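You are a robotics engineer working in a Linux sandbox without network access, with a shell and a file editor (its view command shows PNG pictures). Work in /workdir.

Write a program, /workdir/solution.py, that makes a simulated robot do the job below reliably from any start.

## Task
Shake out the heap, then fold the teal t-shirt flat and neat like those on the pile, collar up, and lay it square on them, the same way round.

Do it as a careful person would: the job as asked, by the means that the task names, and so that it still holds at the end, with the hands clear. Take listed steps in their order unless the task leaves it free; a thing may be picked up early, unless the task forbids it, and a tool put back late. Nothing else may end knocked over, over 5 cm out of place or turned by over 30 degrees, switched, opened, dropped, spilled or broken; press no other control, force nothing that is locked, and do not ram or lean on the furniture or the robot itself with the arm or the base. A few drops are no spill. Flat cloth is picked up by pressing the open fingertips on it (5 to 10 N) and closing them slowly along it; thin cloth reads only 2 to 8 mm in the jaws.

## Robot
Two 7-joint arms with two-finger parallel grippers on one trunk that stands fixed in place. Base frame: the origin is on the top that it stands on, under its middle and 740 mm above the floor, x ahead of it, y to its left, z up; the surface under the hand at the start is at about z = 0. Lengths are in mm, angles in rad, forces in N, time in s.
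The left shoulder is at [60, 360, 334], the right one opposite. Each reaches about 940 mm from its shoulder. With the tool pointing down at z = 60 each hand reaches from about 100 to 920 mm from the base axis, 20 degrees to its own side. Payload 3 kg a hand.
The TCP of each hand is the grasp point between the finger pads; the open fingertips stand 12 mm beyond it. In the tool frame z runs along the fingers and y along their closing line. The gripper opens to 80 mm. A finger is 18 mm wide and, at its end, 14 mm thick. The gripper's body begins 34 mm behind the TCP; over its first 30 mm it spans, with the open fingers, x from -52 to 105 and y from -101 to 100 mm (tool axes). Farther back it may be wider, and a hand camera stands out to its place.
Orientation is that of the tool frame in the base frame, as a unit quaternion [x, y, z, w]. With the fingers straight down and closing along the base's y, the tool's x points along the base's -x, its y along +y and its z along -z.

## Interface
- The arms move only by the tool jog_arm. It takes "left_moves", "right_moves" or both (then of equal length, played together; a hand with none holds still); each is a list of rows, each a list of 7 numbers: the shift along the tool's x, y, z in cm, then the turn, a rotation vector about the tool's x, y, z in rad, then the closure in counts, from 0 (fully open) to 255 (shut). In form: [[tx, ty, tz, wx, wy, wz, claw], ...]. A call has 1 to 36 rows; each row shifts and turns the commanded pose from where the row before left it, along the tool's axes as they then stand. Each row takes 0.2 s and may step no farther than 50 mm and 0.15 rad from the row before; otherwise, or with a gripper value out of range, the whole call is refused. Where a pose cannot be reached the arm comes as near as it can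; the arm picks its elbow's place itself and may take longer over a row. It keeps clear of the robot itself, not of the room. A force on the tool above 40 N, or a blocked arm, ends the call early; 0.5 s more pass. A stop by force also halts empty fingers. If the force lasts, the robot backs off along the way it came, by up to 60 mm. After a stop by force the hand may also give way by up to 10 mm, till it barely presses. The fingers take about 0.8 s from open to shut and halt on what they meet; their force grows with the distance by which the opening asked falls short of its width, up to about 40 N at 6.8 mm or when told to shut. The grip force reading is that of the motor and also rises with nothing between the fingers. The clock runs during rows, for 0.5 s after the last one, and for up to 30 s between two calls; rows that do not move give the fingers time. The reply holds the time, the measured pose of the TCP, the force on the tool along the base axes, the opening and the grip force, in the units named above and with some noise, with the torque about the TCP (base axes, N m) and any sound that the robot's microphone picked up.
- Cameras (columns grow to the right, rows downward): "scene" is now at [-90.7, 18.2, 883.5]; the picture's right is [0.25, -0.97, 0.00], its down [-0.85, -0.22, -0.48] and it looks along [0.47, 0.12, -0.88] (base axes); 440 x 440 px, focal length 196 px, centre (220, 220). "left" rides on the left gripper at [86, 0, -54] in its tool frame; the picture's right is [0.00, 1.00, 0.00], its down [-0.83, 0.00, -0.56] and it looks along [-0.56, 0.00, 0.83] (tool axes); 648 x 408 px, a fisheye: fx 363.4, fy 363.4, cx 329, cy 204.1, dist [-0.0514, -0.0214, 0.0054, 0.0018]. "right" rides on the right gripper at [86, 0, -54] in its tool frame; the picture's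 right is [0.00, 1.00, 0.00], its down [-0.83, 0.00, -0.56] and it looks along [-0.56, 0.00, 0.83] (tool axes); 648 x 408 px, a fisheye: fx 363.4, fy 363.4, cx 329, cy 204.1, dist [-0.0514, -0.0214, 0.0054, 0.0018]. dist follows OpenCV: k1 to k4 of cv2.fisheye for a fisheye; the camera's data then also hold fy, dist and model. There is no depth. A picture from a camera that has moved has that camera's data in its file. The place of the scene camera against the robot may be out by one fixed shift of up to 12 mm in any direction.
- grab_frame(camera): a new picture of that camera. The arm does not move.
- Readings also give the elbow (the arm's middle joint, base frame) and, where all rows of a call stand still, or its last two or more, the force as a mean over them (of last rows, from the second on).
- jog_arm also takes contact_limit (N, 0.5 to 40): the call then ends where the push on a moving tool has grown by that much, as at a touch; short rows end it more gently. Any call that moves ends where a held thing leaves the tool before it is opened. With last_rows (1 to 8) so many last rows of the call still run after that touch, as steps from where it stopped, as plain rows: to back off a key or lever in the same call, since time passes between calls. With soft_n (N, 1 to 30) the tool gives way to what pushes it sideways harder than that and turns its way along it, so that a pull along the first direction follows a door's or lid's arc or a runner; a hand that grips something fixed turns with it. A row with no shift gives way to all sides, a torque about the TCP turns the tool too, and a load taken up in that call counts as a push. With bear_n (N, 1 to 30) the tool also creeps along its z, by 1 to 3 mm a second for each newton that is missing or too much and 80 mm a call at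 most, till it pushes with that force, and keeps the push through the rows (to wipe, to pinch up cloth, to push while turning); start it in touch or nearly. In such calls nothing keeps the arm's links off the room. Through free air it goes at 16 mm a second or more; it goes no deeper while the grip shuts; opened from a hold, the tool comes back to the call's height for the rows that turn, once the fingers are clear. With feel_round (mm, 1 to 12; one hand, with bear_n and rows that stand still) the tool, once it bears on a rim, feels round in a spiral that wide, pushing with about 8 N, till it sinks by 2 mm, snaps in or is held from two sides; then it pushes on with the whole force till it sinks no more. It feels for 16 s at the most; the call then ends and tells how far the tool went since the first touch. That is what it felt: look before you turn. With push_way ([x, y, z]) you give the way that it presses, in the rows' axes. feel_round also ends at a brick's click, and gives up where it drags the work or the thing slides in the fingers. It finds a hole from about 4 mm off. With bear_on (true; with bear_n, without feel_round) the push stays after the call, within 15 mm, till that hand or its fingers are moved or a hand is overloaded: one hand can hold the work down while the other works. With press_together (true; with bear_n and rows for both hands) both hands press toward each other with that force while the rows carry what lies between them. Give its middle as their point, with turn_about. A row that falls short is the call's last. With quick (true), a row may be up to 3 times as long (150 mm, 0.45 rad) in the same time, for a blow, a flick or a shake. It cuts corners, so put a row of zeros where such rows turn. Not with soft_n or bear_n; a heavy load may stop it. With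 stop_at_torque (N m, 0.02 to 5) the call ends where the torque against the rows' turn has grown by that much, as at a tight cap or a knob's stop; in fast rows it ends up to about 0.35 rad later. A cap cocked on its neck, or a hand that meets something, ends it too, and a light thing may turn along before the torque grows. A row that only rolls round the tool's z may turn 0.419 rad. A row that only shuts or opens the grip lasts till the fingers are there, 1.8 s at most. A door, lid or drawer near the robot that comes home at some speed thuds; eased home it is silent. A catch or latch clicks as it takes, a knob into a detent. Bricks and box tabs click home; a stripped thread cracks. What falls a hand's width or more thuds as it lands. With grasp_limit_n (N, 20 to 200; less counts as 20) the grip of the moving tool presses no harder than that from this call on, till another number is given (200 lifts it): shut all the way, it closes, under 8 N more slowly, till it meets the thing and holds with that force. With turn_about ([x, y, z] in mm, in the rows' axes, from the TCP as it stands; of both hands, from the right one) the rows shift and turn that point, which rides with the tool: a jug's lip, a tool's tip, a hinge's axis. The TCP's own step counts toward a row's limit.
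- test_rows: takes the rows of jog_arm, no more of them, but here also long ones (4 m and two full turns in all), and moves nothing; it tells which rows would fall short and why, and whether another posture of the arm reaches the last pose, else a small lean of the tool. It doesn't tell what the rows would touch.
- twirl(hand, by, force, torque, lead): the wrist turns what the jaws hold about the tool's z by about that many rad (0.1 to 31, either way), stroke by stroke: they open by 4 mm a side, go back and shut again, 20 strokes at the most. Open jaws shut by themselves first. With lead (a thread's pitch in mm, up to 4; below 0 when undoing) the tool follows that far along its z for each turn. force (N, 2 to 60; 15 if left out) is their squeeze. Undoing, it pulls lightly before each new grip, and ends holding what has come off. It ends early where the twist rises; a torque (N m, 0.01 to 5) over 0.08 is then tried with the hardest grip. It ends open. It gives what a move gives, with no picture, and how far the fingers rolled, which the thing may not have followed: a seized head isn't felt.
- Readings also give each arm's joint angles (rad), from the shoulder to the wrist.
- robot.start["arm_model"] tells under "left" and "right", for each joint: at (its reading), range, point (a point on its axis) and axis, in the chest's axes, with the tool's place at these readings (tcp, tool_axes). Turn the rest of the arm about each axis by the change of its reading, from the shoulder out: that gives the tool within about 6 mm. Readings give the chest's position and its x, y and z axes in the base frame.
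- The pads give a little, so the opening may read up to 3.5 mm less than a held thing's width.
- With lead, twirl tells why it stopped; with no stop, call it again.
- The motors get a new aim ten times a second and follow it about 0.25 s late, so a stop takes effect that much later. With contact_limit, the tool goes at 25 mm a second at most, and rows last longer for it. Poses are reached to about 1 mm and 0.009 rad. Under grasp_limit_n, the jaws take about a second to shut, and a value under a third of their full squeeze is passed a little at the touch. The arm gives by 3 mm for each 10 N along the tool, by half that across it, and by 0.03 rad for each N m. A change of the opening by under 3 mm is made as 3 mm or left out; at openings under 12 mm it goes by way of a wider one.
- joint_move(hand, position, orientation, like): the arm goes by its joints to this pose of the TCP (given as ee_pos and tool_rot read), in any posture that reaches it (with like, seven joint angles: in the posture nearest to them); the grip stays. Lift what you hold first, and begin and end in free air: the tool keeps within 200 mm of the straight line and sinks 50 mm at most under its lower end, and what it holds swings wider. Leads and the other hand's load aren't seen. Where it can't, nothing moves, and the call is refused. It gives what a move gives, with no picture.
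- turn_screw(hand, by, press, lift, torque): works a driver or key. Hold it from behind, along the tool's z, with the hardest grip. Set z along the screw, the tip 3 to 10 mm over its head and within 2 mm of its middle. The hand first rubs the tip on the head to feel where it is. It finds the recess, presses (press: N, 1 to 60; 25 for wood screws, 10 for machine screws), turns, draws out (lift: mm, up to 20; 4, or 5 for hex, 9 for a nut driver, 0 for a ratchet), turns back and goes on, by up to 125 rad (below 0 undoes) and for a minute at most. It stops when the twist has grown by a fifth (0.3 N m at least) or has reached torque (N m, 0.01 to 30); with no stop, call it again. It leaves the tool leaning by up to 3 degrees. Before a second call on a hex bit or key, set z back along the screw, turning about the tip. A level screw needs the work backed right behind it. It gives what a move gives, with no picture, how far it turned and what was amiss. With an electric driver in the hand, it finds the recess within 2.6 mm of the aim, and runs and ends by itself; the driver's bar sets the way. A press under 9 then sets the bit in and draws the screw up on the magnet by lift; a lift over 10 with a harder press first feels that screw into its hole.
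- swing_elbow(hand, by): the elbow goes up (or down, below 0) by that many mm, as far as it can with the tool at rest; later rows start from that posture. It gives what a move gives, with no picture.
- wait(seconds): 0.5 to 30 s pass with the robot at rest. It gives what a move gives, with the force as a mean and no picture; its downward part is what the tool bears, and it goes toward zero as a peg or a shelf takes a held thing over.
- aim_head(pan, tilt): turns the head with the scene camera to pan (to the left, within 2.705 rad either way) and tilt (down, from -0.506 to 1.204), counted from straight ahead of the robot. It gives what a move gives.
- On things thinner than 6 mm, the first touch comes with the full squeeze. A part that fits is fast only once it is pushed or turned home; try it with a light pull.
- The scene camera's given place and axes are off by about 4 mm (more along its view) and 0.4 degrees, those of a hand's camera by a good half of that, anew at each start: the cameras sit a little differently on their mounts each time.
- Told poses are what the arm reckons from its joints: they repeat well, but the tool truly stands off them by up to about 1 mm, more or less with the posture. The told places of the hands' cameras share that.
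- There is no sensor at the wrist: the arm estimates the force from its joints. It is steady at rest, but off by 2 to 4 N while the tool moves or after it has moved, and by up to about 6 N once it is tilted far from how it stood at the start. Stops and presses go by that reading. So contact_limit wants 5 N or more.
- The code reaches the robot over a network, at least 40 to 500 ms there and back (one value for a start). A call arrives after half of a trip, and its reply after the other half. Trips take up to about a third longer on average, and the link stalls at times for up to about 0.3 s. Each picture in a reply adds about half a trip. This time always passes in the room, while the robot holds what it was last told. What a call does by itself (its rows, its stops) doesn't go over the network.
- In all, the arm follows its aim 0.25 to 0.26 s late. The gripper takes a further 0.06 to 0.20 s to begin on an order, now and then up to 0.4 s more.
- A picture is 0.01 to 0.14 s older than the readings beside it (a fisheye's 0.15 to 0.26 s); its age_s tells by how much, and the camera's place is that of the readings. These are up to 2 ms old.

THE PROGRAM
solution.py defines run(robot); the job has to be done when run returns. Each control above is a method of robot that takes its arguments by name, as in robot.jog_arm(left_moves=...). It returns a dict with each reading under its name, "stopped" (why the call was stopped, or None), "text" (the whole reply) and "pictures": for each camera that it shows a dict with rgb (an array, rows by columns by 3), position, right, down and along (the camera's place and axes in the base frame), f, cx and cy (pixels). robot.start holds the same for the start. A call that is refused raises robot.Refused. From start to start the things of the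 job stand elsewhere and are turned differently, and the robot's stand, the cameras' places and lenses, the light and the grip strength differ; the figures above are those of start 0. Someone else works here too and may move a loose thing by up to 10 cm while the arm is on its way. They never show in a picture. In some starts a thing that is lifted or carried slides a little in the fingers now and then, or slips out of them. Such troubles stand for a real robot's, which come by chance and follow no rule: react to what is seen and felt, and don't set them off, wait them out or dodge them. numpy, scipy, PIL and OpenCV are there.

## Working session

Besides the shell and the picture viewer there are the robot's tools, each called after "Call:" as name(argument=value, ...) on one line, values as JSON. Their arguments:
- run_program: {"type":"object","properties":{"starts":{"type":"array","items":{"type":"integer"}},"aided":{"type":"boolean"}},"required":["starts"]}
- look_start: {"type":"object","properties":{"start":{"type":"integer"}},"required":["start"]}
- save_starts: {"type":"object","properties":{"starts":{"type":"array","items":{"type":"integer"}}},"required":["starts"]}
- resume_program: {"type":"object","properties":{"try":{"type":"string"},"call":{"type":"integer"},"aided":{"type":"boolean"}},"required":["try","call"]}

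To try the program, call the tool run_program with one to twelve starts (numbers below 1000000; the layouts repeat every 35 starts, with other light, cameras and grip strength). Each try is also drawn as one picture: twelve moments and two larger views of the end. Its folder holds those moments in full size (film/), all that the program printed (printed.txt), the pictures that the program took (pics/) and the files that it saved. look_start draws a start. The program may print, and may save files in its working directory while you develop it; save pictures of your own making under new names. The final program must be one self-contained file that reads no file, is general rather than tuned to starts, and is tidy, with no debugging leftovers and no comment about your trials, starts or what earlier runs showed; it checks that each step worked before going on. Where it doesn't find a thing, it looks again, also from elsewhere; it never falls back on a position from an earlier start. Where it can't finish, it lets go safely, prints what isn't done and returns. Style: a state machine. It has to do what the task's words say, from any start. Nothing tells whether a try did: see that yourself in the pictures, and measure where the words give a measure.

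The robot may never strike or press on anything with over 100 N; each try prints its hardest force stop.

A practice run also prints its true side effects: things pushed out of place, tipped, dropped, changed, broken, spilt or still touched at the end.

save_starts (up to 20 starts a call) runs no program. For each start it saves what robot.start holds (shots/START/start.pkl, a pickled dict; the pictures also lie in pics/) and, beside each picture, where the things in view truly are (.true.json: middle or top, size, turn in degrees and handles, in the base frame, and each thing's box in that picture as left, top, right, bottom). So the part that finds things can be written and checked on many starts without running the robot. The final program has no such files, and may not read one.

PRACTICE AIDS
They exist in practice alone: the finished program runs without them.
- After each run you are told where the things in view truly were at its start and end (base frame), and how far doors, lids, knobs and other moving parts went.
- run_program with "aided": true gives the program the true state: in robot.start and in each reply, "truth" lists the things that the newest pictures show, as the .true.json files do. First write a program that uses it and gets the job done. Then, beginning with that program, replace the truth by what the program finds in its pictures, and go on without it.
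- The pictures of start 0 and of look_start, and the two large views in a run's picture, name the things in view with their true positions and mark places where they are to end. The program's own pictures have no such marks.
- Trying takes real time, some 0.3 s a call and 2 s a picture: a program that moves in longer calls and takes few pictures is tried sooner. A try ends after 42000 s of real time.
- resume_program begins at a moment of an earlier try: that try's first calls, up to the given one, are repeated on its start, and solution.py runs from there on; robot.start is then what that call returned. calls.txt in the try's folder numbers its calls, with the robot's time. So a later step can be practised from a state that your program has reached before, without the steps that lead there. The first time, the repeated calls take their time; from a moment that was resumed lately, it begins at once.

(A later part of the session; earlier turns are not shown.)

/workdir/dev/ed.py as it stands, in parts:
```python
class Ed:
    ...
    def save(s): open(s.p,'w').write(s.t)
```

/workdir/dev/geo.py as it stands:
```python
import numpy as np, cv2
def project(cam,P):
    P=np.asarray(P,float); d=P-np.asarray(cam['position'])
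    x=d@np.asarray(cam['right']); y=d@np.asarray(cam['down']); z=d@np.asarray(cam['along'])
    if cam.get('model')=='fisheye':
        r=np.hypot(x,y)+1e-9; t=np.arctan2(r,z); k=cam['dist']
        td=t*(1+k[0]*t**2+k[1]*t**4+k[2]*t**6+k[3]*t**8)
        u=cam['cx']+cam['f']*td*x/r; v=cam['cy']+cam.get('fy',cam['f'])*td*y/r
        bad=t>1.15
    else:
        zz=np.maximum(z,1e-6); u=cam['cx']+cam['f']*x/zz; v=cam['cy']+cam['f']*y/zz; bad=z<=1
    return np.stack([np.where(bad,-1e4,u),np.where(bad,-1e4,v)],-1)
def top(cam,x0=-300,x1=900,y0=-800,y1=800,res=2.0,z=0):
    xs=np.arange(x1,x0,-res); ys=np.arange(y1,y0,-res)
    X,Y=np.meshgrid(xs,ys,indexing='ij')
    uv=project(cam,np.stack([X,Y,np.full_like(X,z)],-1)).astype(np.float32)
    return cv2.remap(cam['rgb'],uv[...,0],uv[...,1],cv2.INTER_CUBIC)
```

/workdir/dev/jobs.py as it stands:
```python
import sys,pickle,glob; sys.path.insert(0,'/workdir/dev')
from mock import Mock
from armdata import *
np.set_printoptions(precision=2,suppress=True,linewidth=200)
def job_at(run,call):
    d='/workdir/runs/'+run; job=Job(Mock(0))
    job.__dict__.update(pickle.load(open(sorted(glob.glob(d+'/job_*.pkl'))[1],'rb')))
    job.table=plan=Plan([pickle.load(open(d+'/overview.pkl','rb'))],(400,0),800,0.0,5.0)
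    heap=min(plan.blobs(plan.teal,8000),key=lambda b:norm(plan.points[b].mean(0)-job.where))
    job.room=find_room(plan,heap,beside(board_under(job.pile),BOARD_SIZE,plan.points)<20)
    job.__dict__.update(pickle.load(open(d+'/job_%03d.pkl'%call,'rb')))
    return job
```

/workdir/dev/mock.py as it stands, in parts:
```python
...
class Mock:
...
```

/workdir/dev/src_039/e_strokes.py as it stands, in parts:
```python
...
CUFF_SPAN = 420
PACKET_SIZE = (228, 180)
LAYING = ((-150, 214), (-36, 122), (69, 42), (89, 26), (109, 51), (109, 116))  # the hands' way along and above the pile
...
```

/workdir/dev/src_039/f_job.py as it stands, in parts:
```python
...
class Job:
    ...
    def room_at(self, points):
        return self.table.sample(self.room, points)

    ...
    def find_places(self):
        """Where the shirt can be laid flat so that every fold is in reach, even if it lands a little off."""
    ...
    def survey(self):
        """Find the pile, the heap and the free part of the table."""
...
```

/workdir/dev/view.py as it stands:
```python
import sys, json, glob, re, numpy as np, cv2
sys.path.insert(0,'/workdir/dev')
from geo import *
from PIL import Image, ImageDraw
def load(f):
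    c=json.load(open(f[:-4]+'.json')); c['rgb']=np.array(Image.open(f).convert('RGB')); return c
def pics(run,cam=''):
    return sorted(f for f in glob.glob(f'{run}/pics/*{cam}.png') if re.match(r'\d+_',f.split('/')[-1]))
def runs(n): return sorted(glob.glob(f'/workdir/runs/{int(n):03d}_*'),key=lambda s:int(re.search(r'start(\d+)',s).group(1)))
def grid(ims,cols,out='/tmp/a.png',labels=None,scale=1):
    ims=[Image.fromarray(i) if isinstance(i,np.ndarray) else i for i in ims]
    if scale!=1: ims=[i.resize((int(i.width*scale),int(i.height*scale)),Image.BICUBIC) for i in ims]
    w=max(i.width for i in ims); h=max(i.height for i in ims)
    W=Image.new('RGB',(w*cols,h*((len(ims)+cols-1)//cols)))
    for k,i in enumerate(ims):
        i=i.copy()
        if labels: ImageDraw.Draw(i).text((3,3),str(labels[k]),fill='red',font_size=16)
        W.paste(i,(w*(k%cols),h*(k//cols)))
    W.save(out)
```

```bash
cd /workdir && cat dev/tight.py | head -50; cat dev/kin.py | head -70; cat dev/armdata.py | head -20
```

```text
import sys,os; sys.path.insert(0,'/workdir/dev')
from mock import Mock,W,sym,HALF
from view import grid,cv2
from armdata import *
import geo
np.set_printoptions(precision=2,suppress=True,linewidth=200)
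ims=[];lab=[]
for i in map(int,sys.argv[2:]):
    m=Mock(i); job=Job(m); TUNE['one_hand']=False; job.survey(); home=job.pile.copy()
    ds=np.arange(0,260,10); room=[job.room_at(box(board_under(np.r_[to_world(home,0,d),home[2]]),*BOARD_SIZE)).min() for d in ds]
    dmax=ds[max([k for k in range(len(ds)) if room[k]>=min(room[0],5)-8])]
    for one,d in ((False,0),(True,0),(False,dmax),(True,dmax)):
        TUNE['one_hand']=one; job.pile=np.r_[to_world(home,0,d),home[2]]; job.find_places()
        F,S=job.places; f=F[:1]
        print(i,one,d,'shift',job.shift_needed(),'place',f[0].round(2),'score %.0f fit %.0f hem %.0f fold %.0f'%(S[0],job.fit(f,FLAT_OUTLINE)[0],job.hem_slack(f)[0],job.folding_slack(f)[0]),flush=True)
        im=geo.top(m.start['pictures']['scene'],-200,900,-700,800,res=5).copy()
        px=lambda p:np.stack([(800-p[...,1])/5,(900-p[...,0])/5],-1).round().astype(np.int32)
        cv2.polylines(im,[px(W(f[0],sym(HALF)))],True,(255,0,0),1)
        cv2.polylines(im,[px(job.table.outline(job.room>0))],True,(0,0,255),1)
        cv2.polylines(im,[px(box(board_under(job.pile),*BOARD_SIZE))],True,(255,255,0),1)
        ims.append(im); lab.append(f'{i} one={one} d={d} {S[0]:.0f}')
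grid(ims,4,out=sys.argv[1],labels=lab)
import numpy as np, pickle
from scipy.spatial.transform import Rotation as Rot
M=pickle.load(open('/workdir/shots/0/start.pkl','rb'))['arm_model']
CH=np.array([0,0,334.])
def rod(a,t):
    K=np.array([[0,-a[2],a[1]],[a[2],0,-a[0]],[-a[1],a[0],0]]); return np.eye(3)+np.sin(t)*K+(1-np.cos(t))*K@K
def fk(h,q):
    m=M[h]; R=np.eye(3); t=np.zeros(3); P=[];A=[]
    for i in range(7):
        a=np.array(m['axis'][i]); a/=np.linalg.norm(a); p=np.array(m['point'][i])
        P.append(R@p+t+CH); A.append(R@a)
        Ri=rod(a,q[i]-m['at'][i]); t=R@(p-Ri@p)+t; R=R@Ri
    return R@np.array(m['tcp'])+t+CH, R@np.array(m['tool_axes']).T, np.array(P), np.array(A)
def ik(h,p,R,q=None,it=80):
    m=M[h]; lo,hi=np.array(m['range']).T
    q=np.array(m['at'] if q is None else q,float)
    for _ in range(it):
        x,Q,P,A=fk(h,q)
        e=np.r_[(p-x)/500,Rot.from_matrix(R.as_matrix()@Q.T).as_rotvec()]
        if np.linalg.norm(e)<1e-3: break
        J=np.vstack([np.cross(A,x-P).T/500,A.T])
        e=e*min(1,0.3/np.linalg.norm(e))
        dq=J.T@np.linalg.solve(J@J.T+1e-3*np.eye(6),e)
        N=np.eye(7)-np.linalg.pinv(J)@J; g=np.zeros(7); g[2]=-0.3*q[2]; g[4]=-0.1*q[4]; dq=dq+N@g
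        bad=((q+dq<lo)|(q+dq>hi))
        if bad.any():
            J[:,bad]=0; dq=J.T@np.linalg.solve(J@J.T+1e-3*np.eye(6),e)
        q=np.clip(q+dq,lo,hi)
    x,Q,P,A=fk(h,q)
    return q,np.linalg.norm(p-x),Rot.from_matrix(R.as_matrix()@Q.T).magnitude()
import sys,re,ast,glob,runpy; sys.path.insert(0,'/workdir/dev')
from kin import *
src=''.join(open(f'/workdir/src/{n}.py').read() for n in ('a_head','b_vision','c_model','d_arms','e_strokes','f_job'))
exec(src)
def data():
    D=[]
    for f in glob.glob('/workdir/runs/01[1-9]_*/log.txt'):
        st=''
        for l in open(f):
            if l.startswith('STATE'): st=l.split()[1]
            for m in re.finditer(r"\('(.)', (\[[^]]*\]), [\d.]+, \[[^]]*\], 'q', (\[[^]]*\])\)",l):
                h='left' if m.group(1)=='l' else 'right'; p=np.array(ast.literal_eval(m.group(2)),float); q=np.array(ast.literal_eval(m.group(3)))
                if p[2]<120: D.append((h,p,q,st,f))
    return D
if __name__=='__main__':
    print(np.round(M['left']['range'],2))
    rows=[]
    for h,p,q,st,f in data():
        x,R,P,A=fk(h,q)
        X,Y=R[:,0],R[:,1]; lean=np.arcsin(X[2]); pose=np.r_[x,np.arctan2(-X[1],-X[0]),lean,np.arcsin(-Y[2]/np.cos(lean))]
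```

```bash
cd /workdir && cat > /tmp/l11.py <<'EOF'
import sys; sys.path.insert(0,'/workdir/dev')
from jobs import *
from PIL import Image
job=Job(Mock(11))
try: job.survey()
except Trouble as t: print(t)
print(job.pile)
pickle.dump((job.table,job.room,job.pile),open('/tmp/l11.pkl','wb'))
im=job.table.rgb.astype(np.uint8).copy(); im[abs(job.room)<6]=(255,0,0)
P=job.table.points
im[(P[...,0]%100==0)&(P[...,1]%100==0)]=(0,0,255)
Image.fromarray(np.ascontiguousarray(im.transpose(1,0,2)[::-1,::-1])).resize((960,960)).crop((0,300,960,960)).save('/tmp/a.png')
for y in range(-700,600,100): print(y,max([x for x in range(0,900,5) if job.room_at(np.array([x,y]))>0],default=0),end='; ')
EOF
python3 /tmp/l11.py
```

```text
the table has no room for folding that the arms can reach
[310.92 174.93  -0.  ]
-700 490; -600 495; -500 495; -400 490; -300 490; -200 495; -100 500; 0 495; 100 490; 200 490; 300 490; 400 485; 500 5; 
```

View /tmp/a.png

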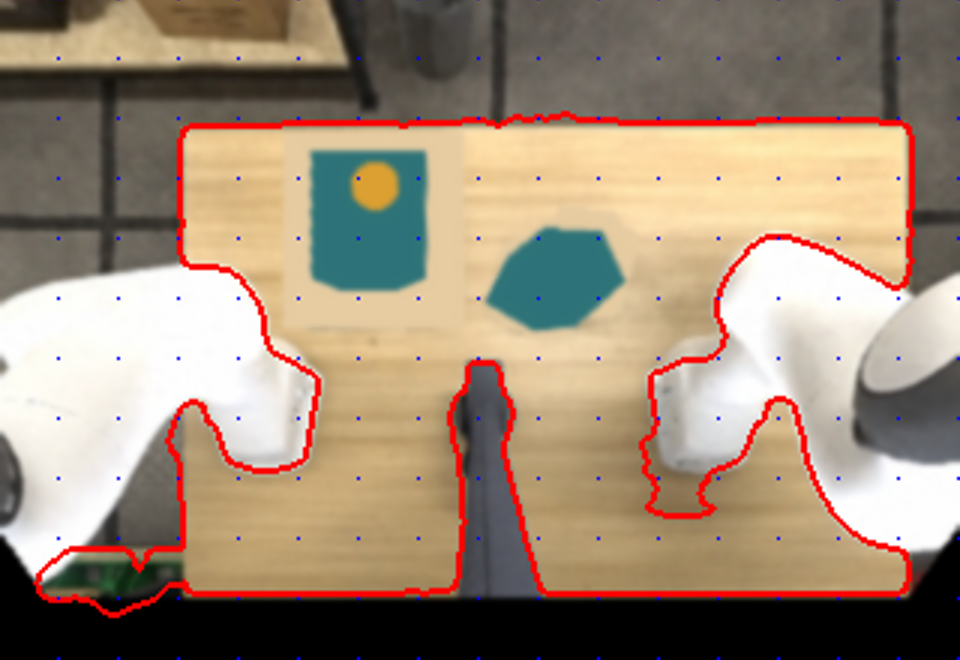

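```bash
cd /workdir && ls runs/*/side_*.png | tail -14; python3 - <<'EOF'
import sys; sys.path.insert(0,'/workdir/dev')
from view import *
fs=sorted(glob.glob('/workdir/runs/*/side_*.png'))[-8:]
grid([np.array(Image.open(f))[40:290,110:540] for f in fs],3,labels=[f.split('/')[-2] for f in fs])
EOF
grep -h "grab_frame.*top_z" runs/036_start71/log.txt | sed -E "s/.*(grab_frame).*('top_z': [0-9.]+).*/\2/" | tr '\n' ' '; grep -E "STATE|grab_frame" runs/036_start71/log.txt | cut -c1-30 | tr '\n' ';' | sed 's/call [0-9]* t[^;]*//g; s/ grab_frame {.camera.:[^;]*//g'
```

```text
runs/036_start73/side_150.png
runs/036_start75/side_124.png
runs/036_start76/side_122.png
runs/036_start77/side_119.png
runs/036_start78/side_115.png
runs/036_start79/side_105.png
runs/036_start80/side_112.png
runs/037_start106/side_171.png
runs/037_start118/side_140.png
runs/037_start137/side_296.png
runs/037_start84/side_198.png
runs/037_start85/side_122.png
runs/037_start86/side_124.png
runs/037_start91/side_193.png
'top_z': 111.0 'top_z': 111.0 'top_z': 556.0 'top_z': 133.0 'top_z': 35.0 'top_z': 35.0 'top_z': 32.0 'top_z': 32.0 'top_z': 36.0 'top_z': 33.0 'top_z': 46.0 'top_z': 46.0 'top_z': 46.0 'top_z': 46.0 'top_z': 89.0 'top_z': 89.0 'top_z': 89.0 'top_z': 89.0 STATE survey ;   3;   5;STATE pick_up ;   7;STATE make_room ;   19;STATE shake ;STATE take_far_tip ;   25;STATE spread ;STATE assess ;   40;   42;STATE turn_over ;STATE assess ;   53;   55;STATE fold_side ;STATE check_sides ;   66;STATE fold_side ;STATE check_sides ;   77;STATE fold_half ;STATE check_packet ;   91;   93;STATE bring_pile ;STATE check_packet ;   100;   102;STATE bring_pile ;STATE carry ;STATE check_pile ;   118;   121;   123;   126;STATE return_pile ;   134;STATE return_pile ;
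```

View /tmp/a.png

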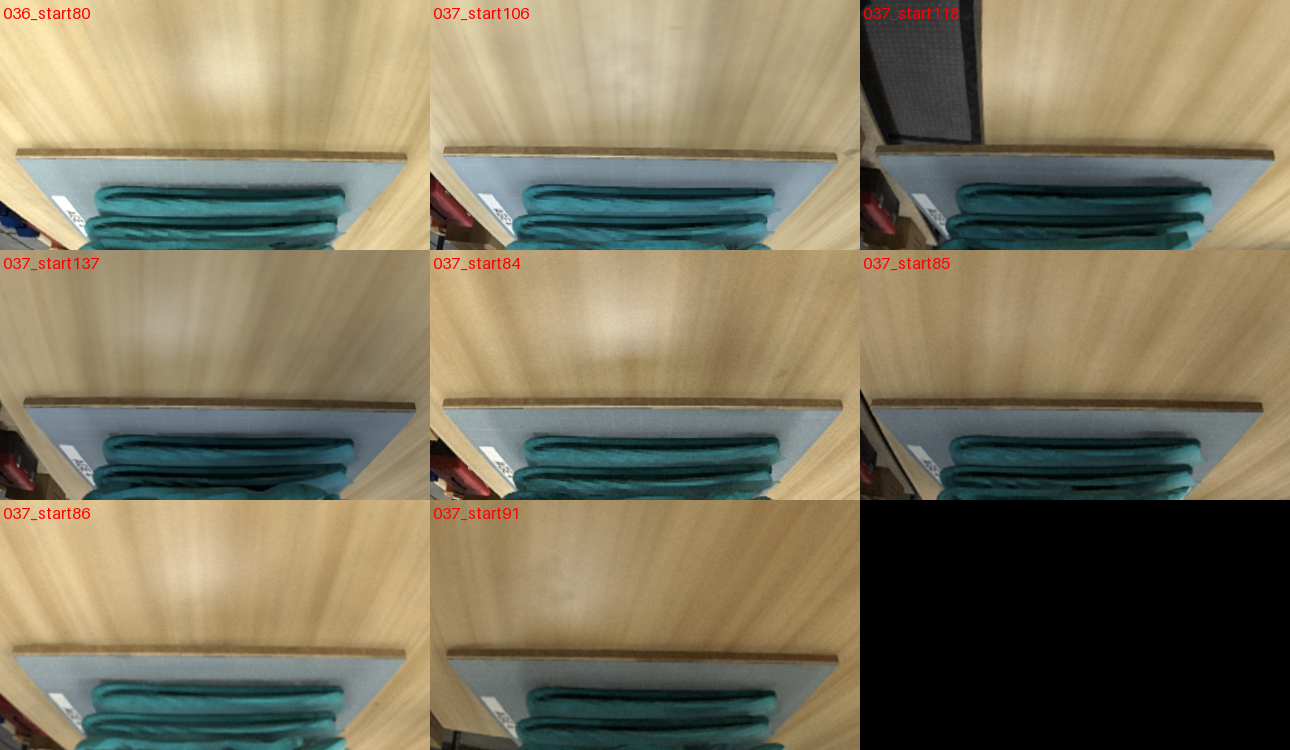

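```bash
cd /workdir && python3 - <<'EOF'
import sys; sys.path.insert(0,'/workdir/dev')
from view import *
fs=sorted(glob.glob('/workdir/runs/*/side_*.png'))[-12:]
grid([np.ascontiguousarray(np.array(Image.open(f))[205:365,150:500][::-1,::-1]) for f in fs],3,labels=[f.split('/')[-2] for f in fs],scale=1.2)
EOF
```

```text
(no output)
```

View /tmp/a.png

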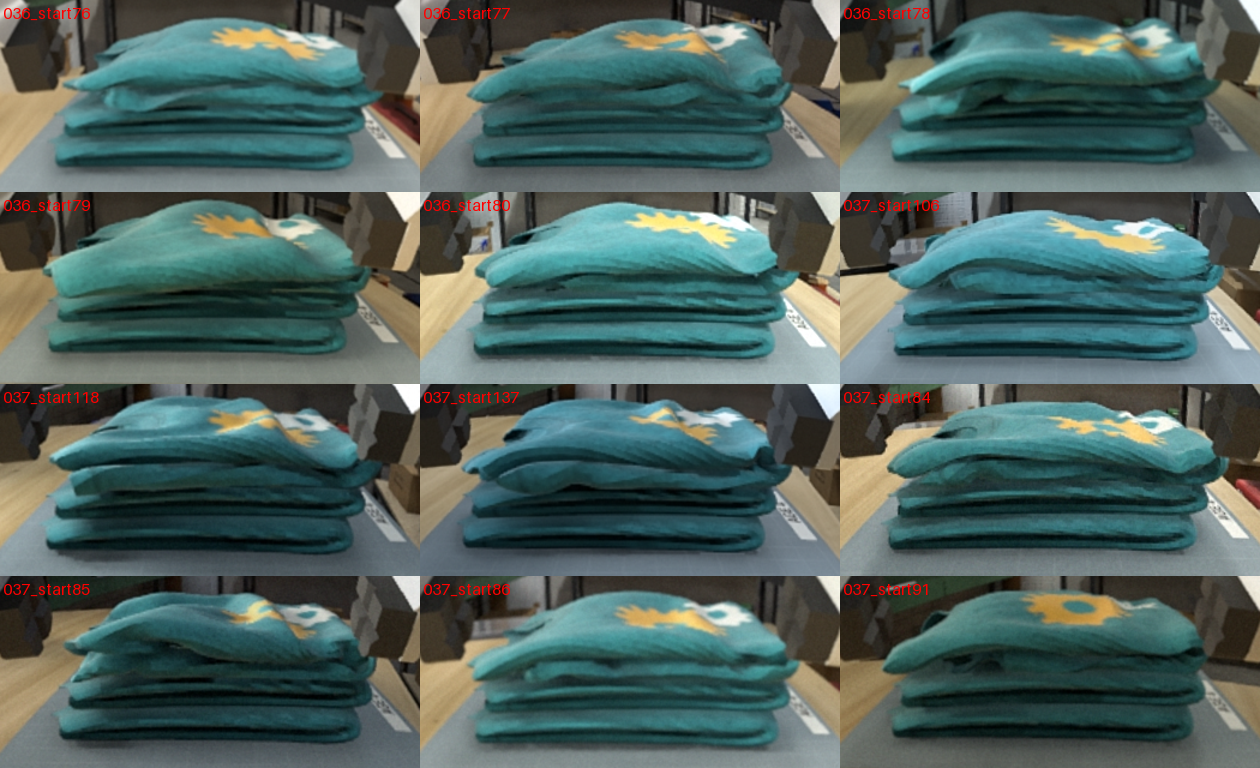

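```bash
cd /workdir && cat > dev/film.py <<'EOF'
"""film.py RUN START FROM TO: top views of the hand pictures of a try (no log needed)"""
import sys; sys.path.insert(0,'/workdir/dev')
from view import *
ims=[];lab=[]
for s in sys.argv[2].split(','):
    run=f'/workdir/runs/{sys.argv[1]}_start{s}'
    fs=sorted([f for f in pics(run) if not f.split('/')[-1].startswith('000')],key=lambda f:int(f.split('/')[-1].split('_')[0]))
    calls=[l.split() for l in open(run+'/calls.txt') if 'grab_frame' in l]
    lo,hi=(map(float,sys.argv[3:5]) if sys.argv[3:] else (30,1e9))
    for i,(f,c) in enumerate(zip(fs,calls)):
        if 'scene' in f or not lo<=float(c[1])<=hi or (i+1<len(calls) and int(calls[i+1][0])<=int(c[0])+2): continue
        cam=load(f); p=cam['position']; ims.append(top(cam,p[0]-300,p[0]+300,p[1]-300,p[1]+300,res=3.6)); lab.append(f'{c[0]} {float(c[1]):.0f}s')
grid(ims,8,labels=lab)
EOF
python3 dev/film.py 039 438 380 1720
```

```text
(no output)
```

View /tmp/a.png

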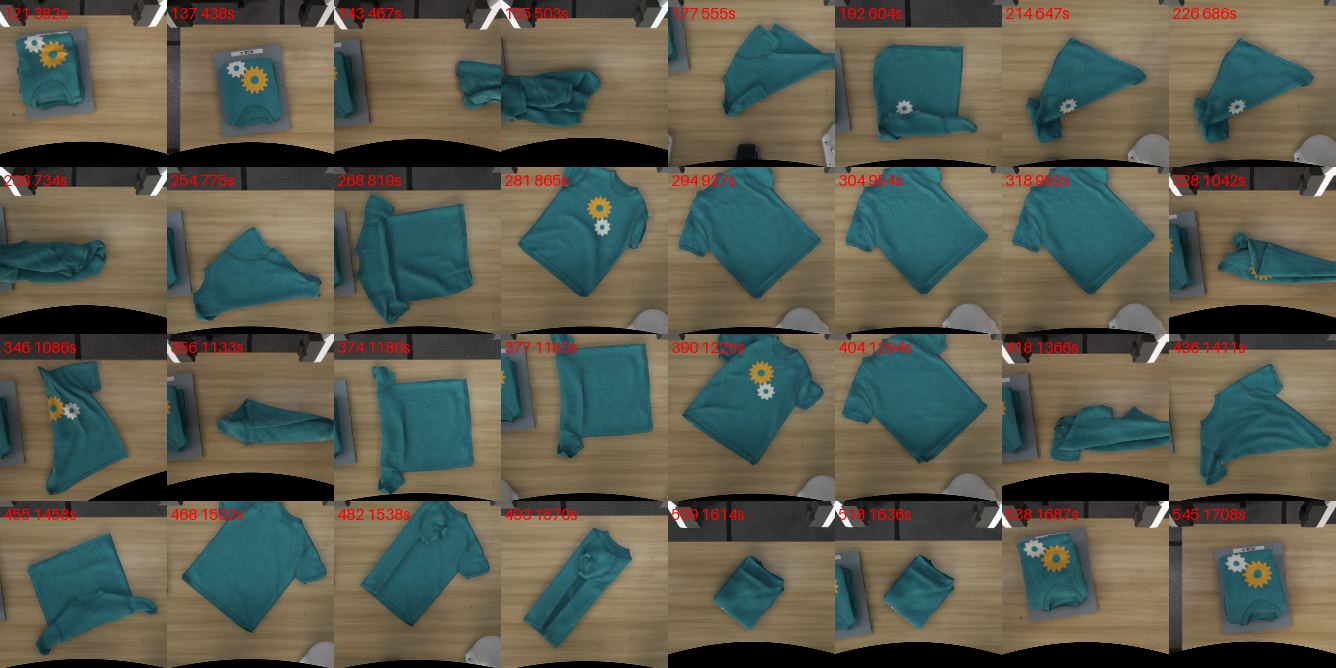

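```bash
cd /workdir && python3 dev/film.py 039 432,434,435,433 40 560
```

```text
(no output)
```

View /tmp/a.png

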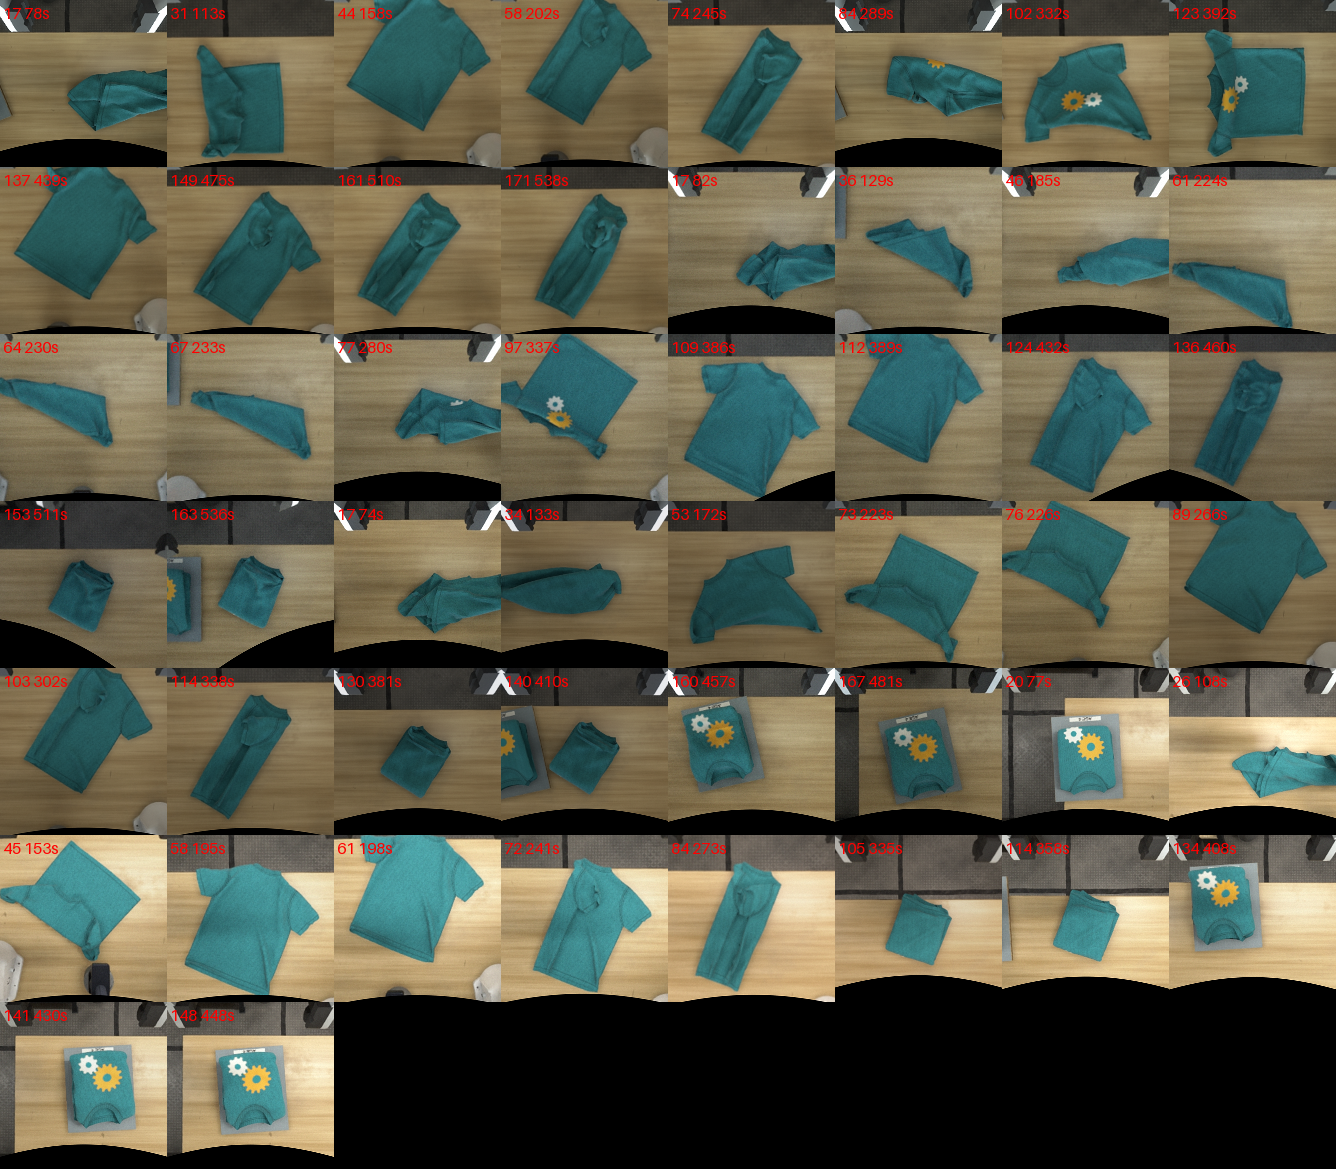

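```bash
cd /workdir && python3 dev/skew.py 036 037 038 | cut -c1-170
```

```text
36 71    collar  -12 fold   -3 | neck   -6 print   -8 along -101 ext  -97   99 | w 188 turn  0.26 grips  8.8  8.0 leans  0.20 -0.17 pile 631 150
36 72    collar    1 fold    5 | neck   -8 print    2 along  -91 ext  -94  100 | w 189 turn  0.17 grips  8.3  7.0 leans  0.40 -0.17 pile 597 177
36 72    collar    1 fold    5 | neck   -4 print    2 along -104 ext  -93   98 | w 189 turn  0.17 grips  8.3  7.0 leans  0.40 -0.17 pile 597 177
36 73    collar    5 fold    1 | neck  -11 print    4 along  -88 ext -100   92 | w 177 turn  0.44 grips  9.0  8.7 leans  0.00  0.00 pile 456 375
36 75    collar    0 fold    2 | neck  -10 print  -12 along  -73 ext  -99  102 | w 180 turn  0.79 grips  7.3  6.3 leans  0.00  0.00 pile 493 173
36 76    collar    5 fold    5 | neck    3 print    6 along  -90 ext  -95  100 | w 180 turn  0.36 grips  6.8  7.6 leans -0.17  0.00 pile 449 307
36 77    collar  -11 fold   -5 | neck   -6 print   -7 along  -98 ext  -97   96 | w 188 turn  0.19 grips  7.1  6.8 leans  0.40 -0.17 pile 498 400
36 78    collar   -7 fold    0 | neck  -10 print   -5 along  -88 ext -103   95 | w 188 turn  0.33 grips  7.1  7.1 leans  0.40  0.00 pile 385 317
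36 79    collar   15 fold    2 | neck   -3 print   -2 along  -98 ext -110   92 | w 191 turn  0.25 grips  7.8  6.4 leans -0.17  0.00 pile 448 285
36 80    collar   -0 fold    7 | neck    4 print    4 along  -93 ext  -94   94 | w 180 turn  0.30 grips  7.6  7.2 leans -0.35  0.00 pile 446 275
36 100   collar    6 fold    2 | neck   10 print   12 along -101 ext -100   94 | w 179 turn  0.17 grips  7.8  8.7 leans -0.17  0.00 pile 406 267
37 84    collar   -0 fold   -4 | neck  -12 print   -9 along  -93 ext  -95   92 | w 176 turn  0.55 grips  7.0  7.7 leans  0.40 -0.17 pile 531 302
37 85    collar    8 fold    8 | neck   -4 print    6 along  -88 ext  -96  107 | w 187 turn  0.75 grips  7.0  7.0 leans  0.00  0.00 pile 490 163
37 86    collar    2 fold    2 | neck    4 print    2 along -102 ext  -96  106 | w 183 turn  0.53 grips  7.5  6.8 leans  0.40 -0.17 pile 502 347
37 91    collar   -3 fold   -2 | neck   13 print   14 along -112 ext  -93   98 | w 171 turn  0.42 grips  6.5  5.0 leans -0.35  0.20 pile 649 313
37 106   collar   -2 fold   -3 | neck   -8 print   -9 along  -96 ext  -92   98 | w 183 turn  0.37 grips  7.4  7.6 leans  0.40 -0.17 pile 628 156
37 118   collar    6 fold   -1 | neck    3 print    0 along  -89 ext -102  107 | w 181 turn  0.85 grips  7.2  7.8 leans  0.00  0.00 pile 489 214
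37 137   collar   -2 fold    3 | neck   -2 print    4 along  -96 ext -107   92 | w 177 turn  0.86 grips  7.0  6.1 leans  0.00  0.00 pile 430  83
38 152   collar   -4 fold    3 | neck    0 print   -4 along -102 ext  -97   93 | w 184 turn  0.90 grips  7.9  8.4 leans  0.00  0.00 pile 551 165
38 160   collar    5 fold    5 | neck   14 print    6 along  -96 ext  -97  100 | w 176 turn  0.85 grips  7.4  8.2 leans  0.00  0.00 pile 545 165
38 162   collar   11 fold    7 | neck   12 print    2 along -115 ext  -94  105 | w 189 turn  0.62 grips  6.7  7.2 leans  0.40 -0.17 pile 428 370
38 163   collar    1 fold    1 | neck   -8 print   -4 along -102 ext  -97   91 | w 170 turn  0.74 grips  7.9  7.2 leans  0.00  0.00 pile 548 198
38 164   collar    5 fold    5 | neck   -8 print    3 along  -98 ext  -96   94 | w 178 turn  0.31 grips  7.8  7.1 leans  0.40  0.00 pile 395 329
38 165   collar  -16 fold   -5 | neck  -10 print   -8 along -100 ext  -95  105 | w 184 turn  0.56 grips  7.4  6.3 leans  0.20 -0.35 pile 542 272
38 167   collar   -6 fold    4 | neck   -6 print    2 along  -96 ext  -98   95 | w 184 turn  0.28 grips  6.5  8.2 leans  0.40 -0.17 pile 629 309
38 168   collar   -7 fold   -3 | neck  -14 print  -19 along  -86 ext  -94   96 | w 173 turn  0.64 grips  7.0  7.0 leans  0.00 -0.17 pile 553 217
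38 169   collar   -5 fold    1 | neck   -7 print   -7 along  -85 ext  -96   98 | w 180 turn  0.41 grips  6.6  8.0 leans  0.00  0.00 pile 416 398
38 171   collar    1 fold   10 | neck  -14 print    4 along  -92 ext -102   94 | w 185 turn  0.09 grips  7.2  6.7 leans -0.17  0.00 pile 443 307
38 173   collar   -1 fold   -3 | neck  -20 print  -16 along  -99 ext -112   92 | w 188 turn  0.36 grips  6.5  7.3 leans  0.40  0.00 pile 430 388
38 173   collar   -0 fold    2 | neck  -28 print   -8 along  -80 ext  -98   92 | w 159 turn  0.24 grips  7.0  8.6 leans -0.17  0.00 pile 431 388
38 174   collar   10 fold    8 | neck    3 print    2 along -102 ext  -95   91 | w 171 turn  0.96 grips  8.0  8.0 leans  0.00  0.00 pile 527 185
mean [  0.17   1.92  -4.27  -1.4  -95.27 -97.87  97.03 180.88   0.47   7.4    7.32   0.1   -0.06 502.01 263.59]
std [ 6.71  4.03  9.27  7.53  8.42  4.73  4.93  7.05  0.25  0.64  0.83  0.25  0.1  75.6  88.13]
corr with neck [ 0.34  0.29  1.    0.68 -0.57  0.25  0.33  0.11  0.28  0.01 -0.09 -0.22  0.21  0.12 -0.21]
fit [ 0.48 -4.35] 9.386640115566099
```

```bash
cd /workdir && sed -i 's/^PACKET_SIZE = (228, 180)/PACKET_SIZE = (233, 180)/' src/e_strokes.py && grep -n "PACKET_SIZE" src/*.py && dev/build.sh final && cp -r src dev/src_041 && cat > /tmp/places.py <<'EOF'
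import sys; sys.path.insert(0,'/workdir/dev')
from jobs import *
for i in map(int,sys.argv[1:]):
    job=Job(Mock(i)); job.survey(); job.pile=job.aside; s=job.find_places(); print(i,job.places[0][0],round(s,1),job.places[1][0].round(1),flush=True)
EOF
(python3 /tmp/places.py 13 30 26 & python3 /tmp/places.py 27 1 2; wait)
```

```text
src/e_strokes.py:12:PACKET_SIZE = (233, 180)
src/e_strokes.py:88:def carry_strokes(packets, piles, width=PACKET_SIZE[1]):
src/f_job.py:185:        length, width = PACKET_SIZE
src/f_job.py:566:        if np.ptp(to_frame(self.frame, cloth.outline)[:, 0]) < PACKET_SIZE[0] + 25:
src/f_job.py:600:        crease = cloth.collar(frame)[:, 0].max() - PACKET_SIZE[0]
src/f_job.py:606:        self.where = to_world(frame, crease + PACKET_SIZE[0] / 2, 0)
13 [192.34  28.73  -0.43] 2.6 -7.8
27 [237.42 -64.31   0.65] 18.4 12.5
30 [208.95  24.02  -0.37] 17.8 10.5
1 [317.37 182.81  -1.08] 4.8 -4.6
26 [244.77  82.65  -0.64] 17.4 9.5
2 [290.05 204.17  -1.09] -17.6 -22.9
```

Call:
run_program(starts=[444,445,446,447,448,449,450,451,452,453,454,455])

```text
start 444: the program ran to its end; ended at 437 s after 150 calls; force stops 0; side effects: none; picture: runs/041_start444/film.png
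truly, at the start (base frame, mm): teal t-shirt middle [335.0, 14.0, 32.0], its own corners (two of the hem, then the upper outer ends) [[406.0, 50.0, 1.0], [343.0, 14.0, 1.0], [250.0, 85.0, 1.0], [416.0, -34.0, 1.0]], the middle of its top edge [249.0, 1.0, 5.0], 20% lying open; folded teal t-shirt middle [398.0, 372.0, 40.0], turned 81.0 degrees; folded teal t-shirt middle [389.0, 375.0, 19.0], turned 78.0 degrees; shirt board middle [404.0, 366.0, 5.0], turned 79.0 degrees
truly, at the end (base frame, mm): teal t-shirt middle [414.0, 375.0, 66.0], its own corners (two of the hem, then the upper outer ends) [[316.0, 349.0, 58.0], [362.0, 423.0, 59.0], [375.0, 367.0, 69.0], [395.0, 406.0, 72.0]], the middle of its top edge [293.0, 398.0, 52.0], 28% lying open; folded teal t-shirt middle [399.0, 374.0, 40.0], turned 82.0 degrees; folded teal t-shirt middle [389.0, 378.0, 19.0], turned 79.0 degrees; shirt board middle [405.0, 368.0, 5.0], turned 81.0 degrees

start 445: the program ran to its end; ended at 375 s after 126 calls; force stops 0; side effects: none; picture: runs/041_start445/film.png
truly, at the start (base frame, mm): teal t-shirt middle [524.0, 171.0, 32.0], its own corners (two of the hem, then the upper outer ends) [[603.0, 166.0, 1.0], [530.0, 167.0, 1.0], [487.0, 275.0, 1.0], [569.0, 88.0, 1.0]], the middle of its top edge [443.0, 204.0, 5.0], 21% lying open; folded teal t-shirt middle [505.0, 521.0, 40.0], turned 97.0 degrees; folded teal t-shirt middle [493.0, 511.0, 19.0], turned 94.0 degrees; shirt board middle [512.0, 517.0, 5.0], turned 96.0 degrees
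truly, at the end (base frame, mm): teal t-shirt middle [529.0, 522.0, 66.0], its own corners (two of the hem, then the upper outer ends) [[451.0, 490.0, 57.0], [472.0, 540.0, 70.0], [469.0, 517.0, 64.0], [519.0, 543.0, 78.0]], the middle of its top edge [413.0, 501.0, 53.0], 26% lying open; folded teal t-shirt middle [506.0, 518.0, 40.0], turned 98.0 degrees; folded teal t-shirt middle [494.0, 507.0, 19.0], turned 96.0 degrees; shirt board middle [513.0, 514.0, 5.0], turned 97.0 degrees

start 446: the program ran to its end; ended at 617 s after 184 calls; force stops 0; side effects: none; picture: runs/041_start446/film.png
truly, at the start (base frame, mm): teal t-shirt middle [345.0, -20.0, 32.0], its own corners (two of the hem, then the upper outer ends) [[382.0, -90.0, 1.0], [344.0, -28.0, 1.0], [413.0, 66.0, 1.0], [298.0, -102.0, 1.0]], the middle of its top edge [330.0, 65.0, 5.0], 20% lying open; folded teal t-shirt middle [603.0, 147.0, 40.0], turned 46.0 degrees; folded teal t-shirt middle [593.0, 152.0, 19.0], turned 44.0 degrees; shirt board middle [604.0, 139.0, 5.0], turned 45.0 degrees
truly, at the end (base frame, mm): teal t-shirt middle [621.0, 140.0, 65.0], its own corners (two of the hem, then the upper outer ends) [[531.0, 179.0, 72.0], [577.0, 219.0, 53.0], [584.0, 145.0, 65.0], [638.0, 198.0, 62.0]], the middle of its top edge [532.0, 213.0, 53.0], 25% lying open

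start 447: the program ran to its end; ended at 460 s after 148 calls; force stops 0; side effects: none; picture: runs/041_start447/film.png
truly, at the start (base frame, mm): teal t-shirt middle [276.0, 43.0, 32.0], its own corners (two of the hem, then the upper outer ends) [[340.0, -4.0, 1.0], [279.0, 36.0, 1.0], [301.0, 150.0, 1.0], [269.0, -51.0, 1.0]], the middle of its top edge [226.0, 114.0, 5.0], 20% lying open; folded teal t-shirt middle [539.0, 212.0, 40.0], turned 48.0 degrees; folded teal t-shirt middle [527.0, 216.0, 19.0], turned 46.0 degrees; shirt board middle [541.0, 204.0, 5.0], turned 47.0 degrees
truly, at the end (base frame, mm): teal t-shirt middle [552.0, 191.0, 65.0], its own corners (two of the hem, then the upper outer ends) [[447.0, 206.0, 77.0], [511.0, 289.0, 52.0], [501.0, 196.0, 69.0], [559.0, 230.0, 66.0]], the middle of its top edge [462.0, 252.0, 60.0], 27% lying open

start 448: the program ran to its end; ended at 404 s after 126 calls; force stops 1, the hardest at 49 N; side effects: none; picture: runs/041_start448/film.png
truly, at the start (base frame, mm): teal t-shirt middle [442.0, 86.0, 32.0], its own corners (two of the hem, then the upper outer ends) [[521.0, 91.0, 1.0], [449.0, 82.0, 1.0], [392.0, 184.0, 1.0], [498.0, 9.0, 1.0]], the middle of its top edge [358.0, 107.0, 5.0], 20% lying open; folded teal t-shirt middle [502.0, 412.0, 40.0], turned 103.0 degrees; folded teal t-shirt middle [492.0, 400.0, 19.0], turned 101.0 degrees; shirt board middle [510.0, 409.0, 5.0], turned 102.0 degrees
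truly, at the end (base frame, mm): teal t-shirt middle [510.0, 414.0, 65.0], its own corners (two of the hem, then the upper outer ends) [[445.0, 354.0, 54.0], [446.0, 425.0, 55.0], [449.0, 403.0, 60.0], [463.0, 433.0, 67.0]], the middle of its top edge [390.0, 378.0, 53.0], 29% lying open; folded teal t-shirt middle [493.0, 394.0, 19.0], turned 103.0 degrees; shirt board middle [510.0, 403.0, 5.0], turned 104.0 degrees

start 449: the program ran to its end; ended at 404 s after 127 calls; force stops 0; side effects: none; picture: runs/041_start449/film.png
truly, at the start (base frame, mm): teal t-shirt middle [353.0, 198.0, 32.0], its own corners (two of the hem, then the upper outer ends) [[431.0, 213.0, 1.0], [360.0, 196.0, 1.0], [291.0, 290.0, 1.0], [418.0, 129.0, 1.0]], the middle of its top edge [267.0, 210.0, 5.0], 21% lying open; folded teal t-shirt middle [418.0, 494.0, 40.0], turned 85.0 degrees; folded teal t-shirt middle [408.0, 496.0, 19.0], turned 82.0 degrees; shirt board middle [424.0, 489.0, 5.0], turned 84.0 degrees
truly, at the end (base frame, mm): teal t-shirt middle [432.0, 488.0, 66.0], its own corners (two of the hem, then the upper outer ends) [[354.0, 461.0, 55.0], [374.0, 536.0, 52.0], [393.0, 459.0, 74.0], [411.0, 531.0, 72.0]], the middle of its top edge [305.0, 495.0, 52.0], 27% lying open; folded teal t-shirt middle [417.0, 492.0, 40.0], turned 87.0 degrees; folded teal t-shirt middle [407.0, 492.0, 19.0], turned 85.0 degrees; shirt board middle [424.0, 487.0, 5.0], turned 86.0 degrees

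start 450: the program ran to its end; ended at 888 s after 296 calls; force stops 0; side effects: none; picture: runs/041_start450/film.png
truly, at the start (base frame, mm): teal t-shirt middle [341.0, 103.0, 32.0], its own corners (two of the hem, then the upper outer ends) [[418.0, 123.0, 1.0], [348.0, 101.0, 1.0], [273.0, 190.0, 1.0], [410.0, 39.0, 1.0]], the middle of its top edge [254.0, 109.0, 5.0], 20% lying open; folded teal t-shirt middle [395.0, 525.0, 40.0], turned 71.0 degrees; folded teal t-shirt middle [385.0, 522.0, 19.0], turned 68.0 degrees; shirt board middle [400.0, 518.0, 5.0], turned 70.0 degrees
truly, at the end (base frame, mm): teal t-shirt middle [430.0, 516.0, 66.0], its own corners (two of the hem, then the upper outer ends) [[342.0, 510.0, 55.0], [376.0, 570.0, 56.0], [394.0, 513.0, 67.0], [417.0, 569.0, 66.0]], the middle of its top edge [313.0, 560.0, 52.0], 28% lying open; folded teal t-shirt middle [412.0, 520.0, 40.0], turned 71.0 degrees; folded teal t-shirt middle [403.0, 517.0, 19.0], turned 69.0 degrees; shirt board middle [417.0, 513.0, 5.0], turned 70.0 degrees

start 451: the program ran to its end; ended at 325 s after 106 calls; force stops 0; side effects: none; picture: runs/041_start451/film.png
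truly, at the start (base frame, mm): teal t-shirt middle [392.0, 18.0, 32.0], its own corners (two of the hem, then the upper outer ends) [[471.0, 9.0, 1.0], [398.0, 14.0, 1.0], [361.0, 124.0, 1.0], [433.0, -67.0, 1.0]], the middle of its top edge [314.0, 55.0, 5.0], 21% lying open; folded teal t-shirt middle [444.0, 311.0, 40.0], turned 75.0 degrees; folded teal t-shirt middle [434.0, 310.0, 19.0], turned 72.0 degrees; shirt board middle [449.0, 304.0, 5.0], turned 73.0 degrees
truly, at the end (base frame, mm): teal t-shirt middle [459.0, 306.0, 67.0], its own corners (two of the hem, then the upper outer ends) [[380.0, 305.0, 57.0], [413.0, 377.0, 61.0], [423.0, 293.0, 69.0], [436.0, 342.0, 68.0]], the middle of its top edge [339.0, 354.0, 52.0], 29% lying open; folded teal t-shirt middle [434.0, 310.0, 19.0], turned 72.0 degrees

start 452: the program ran to its end; ended at 897 s after 288 calls; force stops 1, the hardest at 50 N; side effects: none; picture: runs/041_start452/film.png
truly, at the start (base frame, mm): teal t-shirt middle [339.0, 95.0, 32.0], its own corners (two of the hem, then the upper outer ends) [[418.0, 96.0, 1.0], [345.0, 91.0, 1.0], [294.0, 196.0, 1.0], [390.0, 15.0, 1.0]], the middle of its top edge [256.0, 121.0, 5.0], 20% lying open; folded teal t-shirt middle [386.0, 377.0, 40.0], turned 97.0 degrees; folded teal t-shirt middle [374.0, 368.0, 19.0], turned 94.0 degrees; shirt board middle [393.0, 373.0, 5.0], turned 96.0 degrees
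truly, at the end (base frame, mm): teal t-shirt middle [402.0, 375.0, 63.0], its own corners (two of the hem, then the upper outer ends) [[315.0, 291.0, 58.0], [316.0, 402.0, 58.0], [369.0, 324.0, 63.0], [351.0, 400.0, 64.0]], the middle of its top edge [284.0, 361.0, 52.0], 28% lying open; folded teal t-shirt middle [389.0, 376.0, 40.0], turned 98.0 degrees; folded teal t-shirt middle [377.0, 365.0, 19.0], turned 96.0 degrees; shirt board middle [396.0, 372.0, 5.0], turned 97.0 degrees

start 453: the program ran to its end; ended at 325 s after 106 calls; force stops 0; side effects: none; picture: runs/041_start453/film.png
truly, at the start (base frame, mm): teal t-shirt middle [370.0, 134.0, 32.0], its own corners (two of the hem, then the upper outer ends) [[448.0, 121.0, 1.0], [376.0, 129.0, 1.0], [343.0, 241.0, 1.0], [407.0, 47.0, 1.0]], the middle of its top edge [293.0, 174.0, 5.0], 20% lying open; folded teal t-shirt middle [430.0, 392.0, 40.0], turned 82.0 degrees; folded teal t-shirt middle [421.0, 396.0, 19.0], turned 79.0 degrees; shirt board middle [436.0, 387.0, 5.0], turned 80.0 degrees
truly, at the end (base frame, mm): teal t-shirt middle [449.0, 387.0, 65.0], its own corners (two of the hem, then the upper outer ends) [[343.0, 347.0, 54.0], [387.0, 440.0, 69.0], [413.0, 366.0, 62.0], [423.0, 441.0, 67.0]], the middle of its top edge [339.0, 397.0, 52.0], 26% lying open; folded teal t-shirt middle [431.0, 392.0, 40.0], turned 82.0 degrees; folded teal t-shirt middle [421.0, 396.0, 19.0], turned 79.0 degrees; shirt board middle [436.0, 387.0, 5.0], turned 80.0 degrees

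start 454: the program ran to its end; ended at 398 s after 128 calls; force stops 0; side effects: none; picture: runs/041_start454/film.png
truly, at the start (base frame, mm): teal t-shirt middle [414.0, -54.0, 32.0], its own corners (two of the hem, then the upper outer ends) [[489.0, -79.0, 1.0], [419.0, -59.0, 1.0], [405.0, 56.0, 1.0], [436.0, -145.0, 1.0]], the middle of its top edge [344.0, -1.0, 5.0], 20% lying open; folded teal t-shirt middle [443.0, 372.0, 40.0], turned 114.0 degrees; folded teal t-shirt middle [436.0, 365.0, 19.0], turned 111.0 degrees; shirt board middle [451.0, 370.0, 5.0], turned 113.0 degrees
truly, at the end (base frame, mm): teal t-shirt middle [459.0, 381.0, 65.0], its own corners (two of the hem, then the upper outer ends) [[385.0, 307.0, 58.0], [376.0, 407.0, 71.0], [436.0, 365.0, 60.0], [422.0, 415.0, 68.0]], the middle of its top edge [359.0, 326.0, 52.0], 27% lying open; folded teal t-shirt middle [444.0, 370.0, 40.0], turned 116.0 degrees; folded teal t-shirt middle [437.0, 365.0, 19.0], turned 113.0 degrees; shirt board middle [452.0, 369.0, 5.0], turned 114.0 degrees

start 455: the program ran to its end; ended at 803 s after 282 calls; force stops 0; side effects: none; picture: runs/041_start455/film.png
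truly, at the start (base frame, mm): teal t-shirt middle [414.0, 112.0, 32.0], its own corners (two of the hem, then the upper outer ends) [[488.0, 140.0, 1.0], [421.0, 111.0, 1.0], [337.0, 191.0, 1.0], [489.0, 55.0, 1.0]], the middle of its top edge [327.0, 109.0, 5.0], 21% lying open; folded teal t-shirt middle [520.0, 489.0, 40.0], turned 100.0 degrees; folded teal t-shirt middle [509.0, 477.0, 19.0], turned 98.0 degrees; shirt board middle [528.0, 486.0, 5.0], turned 99.0 degrees
truly, at the end (base frame, mm): teal t-shirt middle [546.0, 485.0, 65.0], its own corners (two of the hem, then the upper outer ends) [[460.0, 413.0, 61.0], [481.0, 500.0, 67.0], [511.0, 459.0, 59.0], [500.0, 521.0, 77.0]], the middle of its top edge [429.0, 463.0, 52.0], 27% lying open; folded teal t-shirt middle [528.0, 482.0, 40.0], turned 101.0 degrees; folded teal t-shirt middle [517.0, 470.0, 19.0], turned 98.0 degrees; shirt board middle [535.0, 479.0, 5.0], turned 100.0 degrees
```

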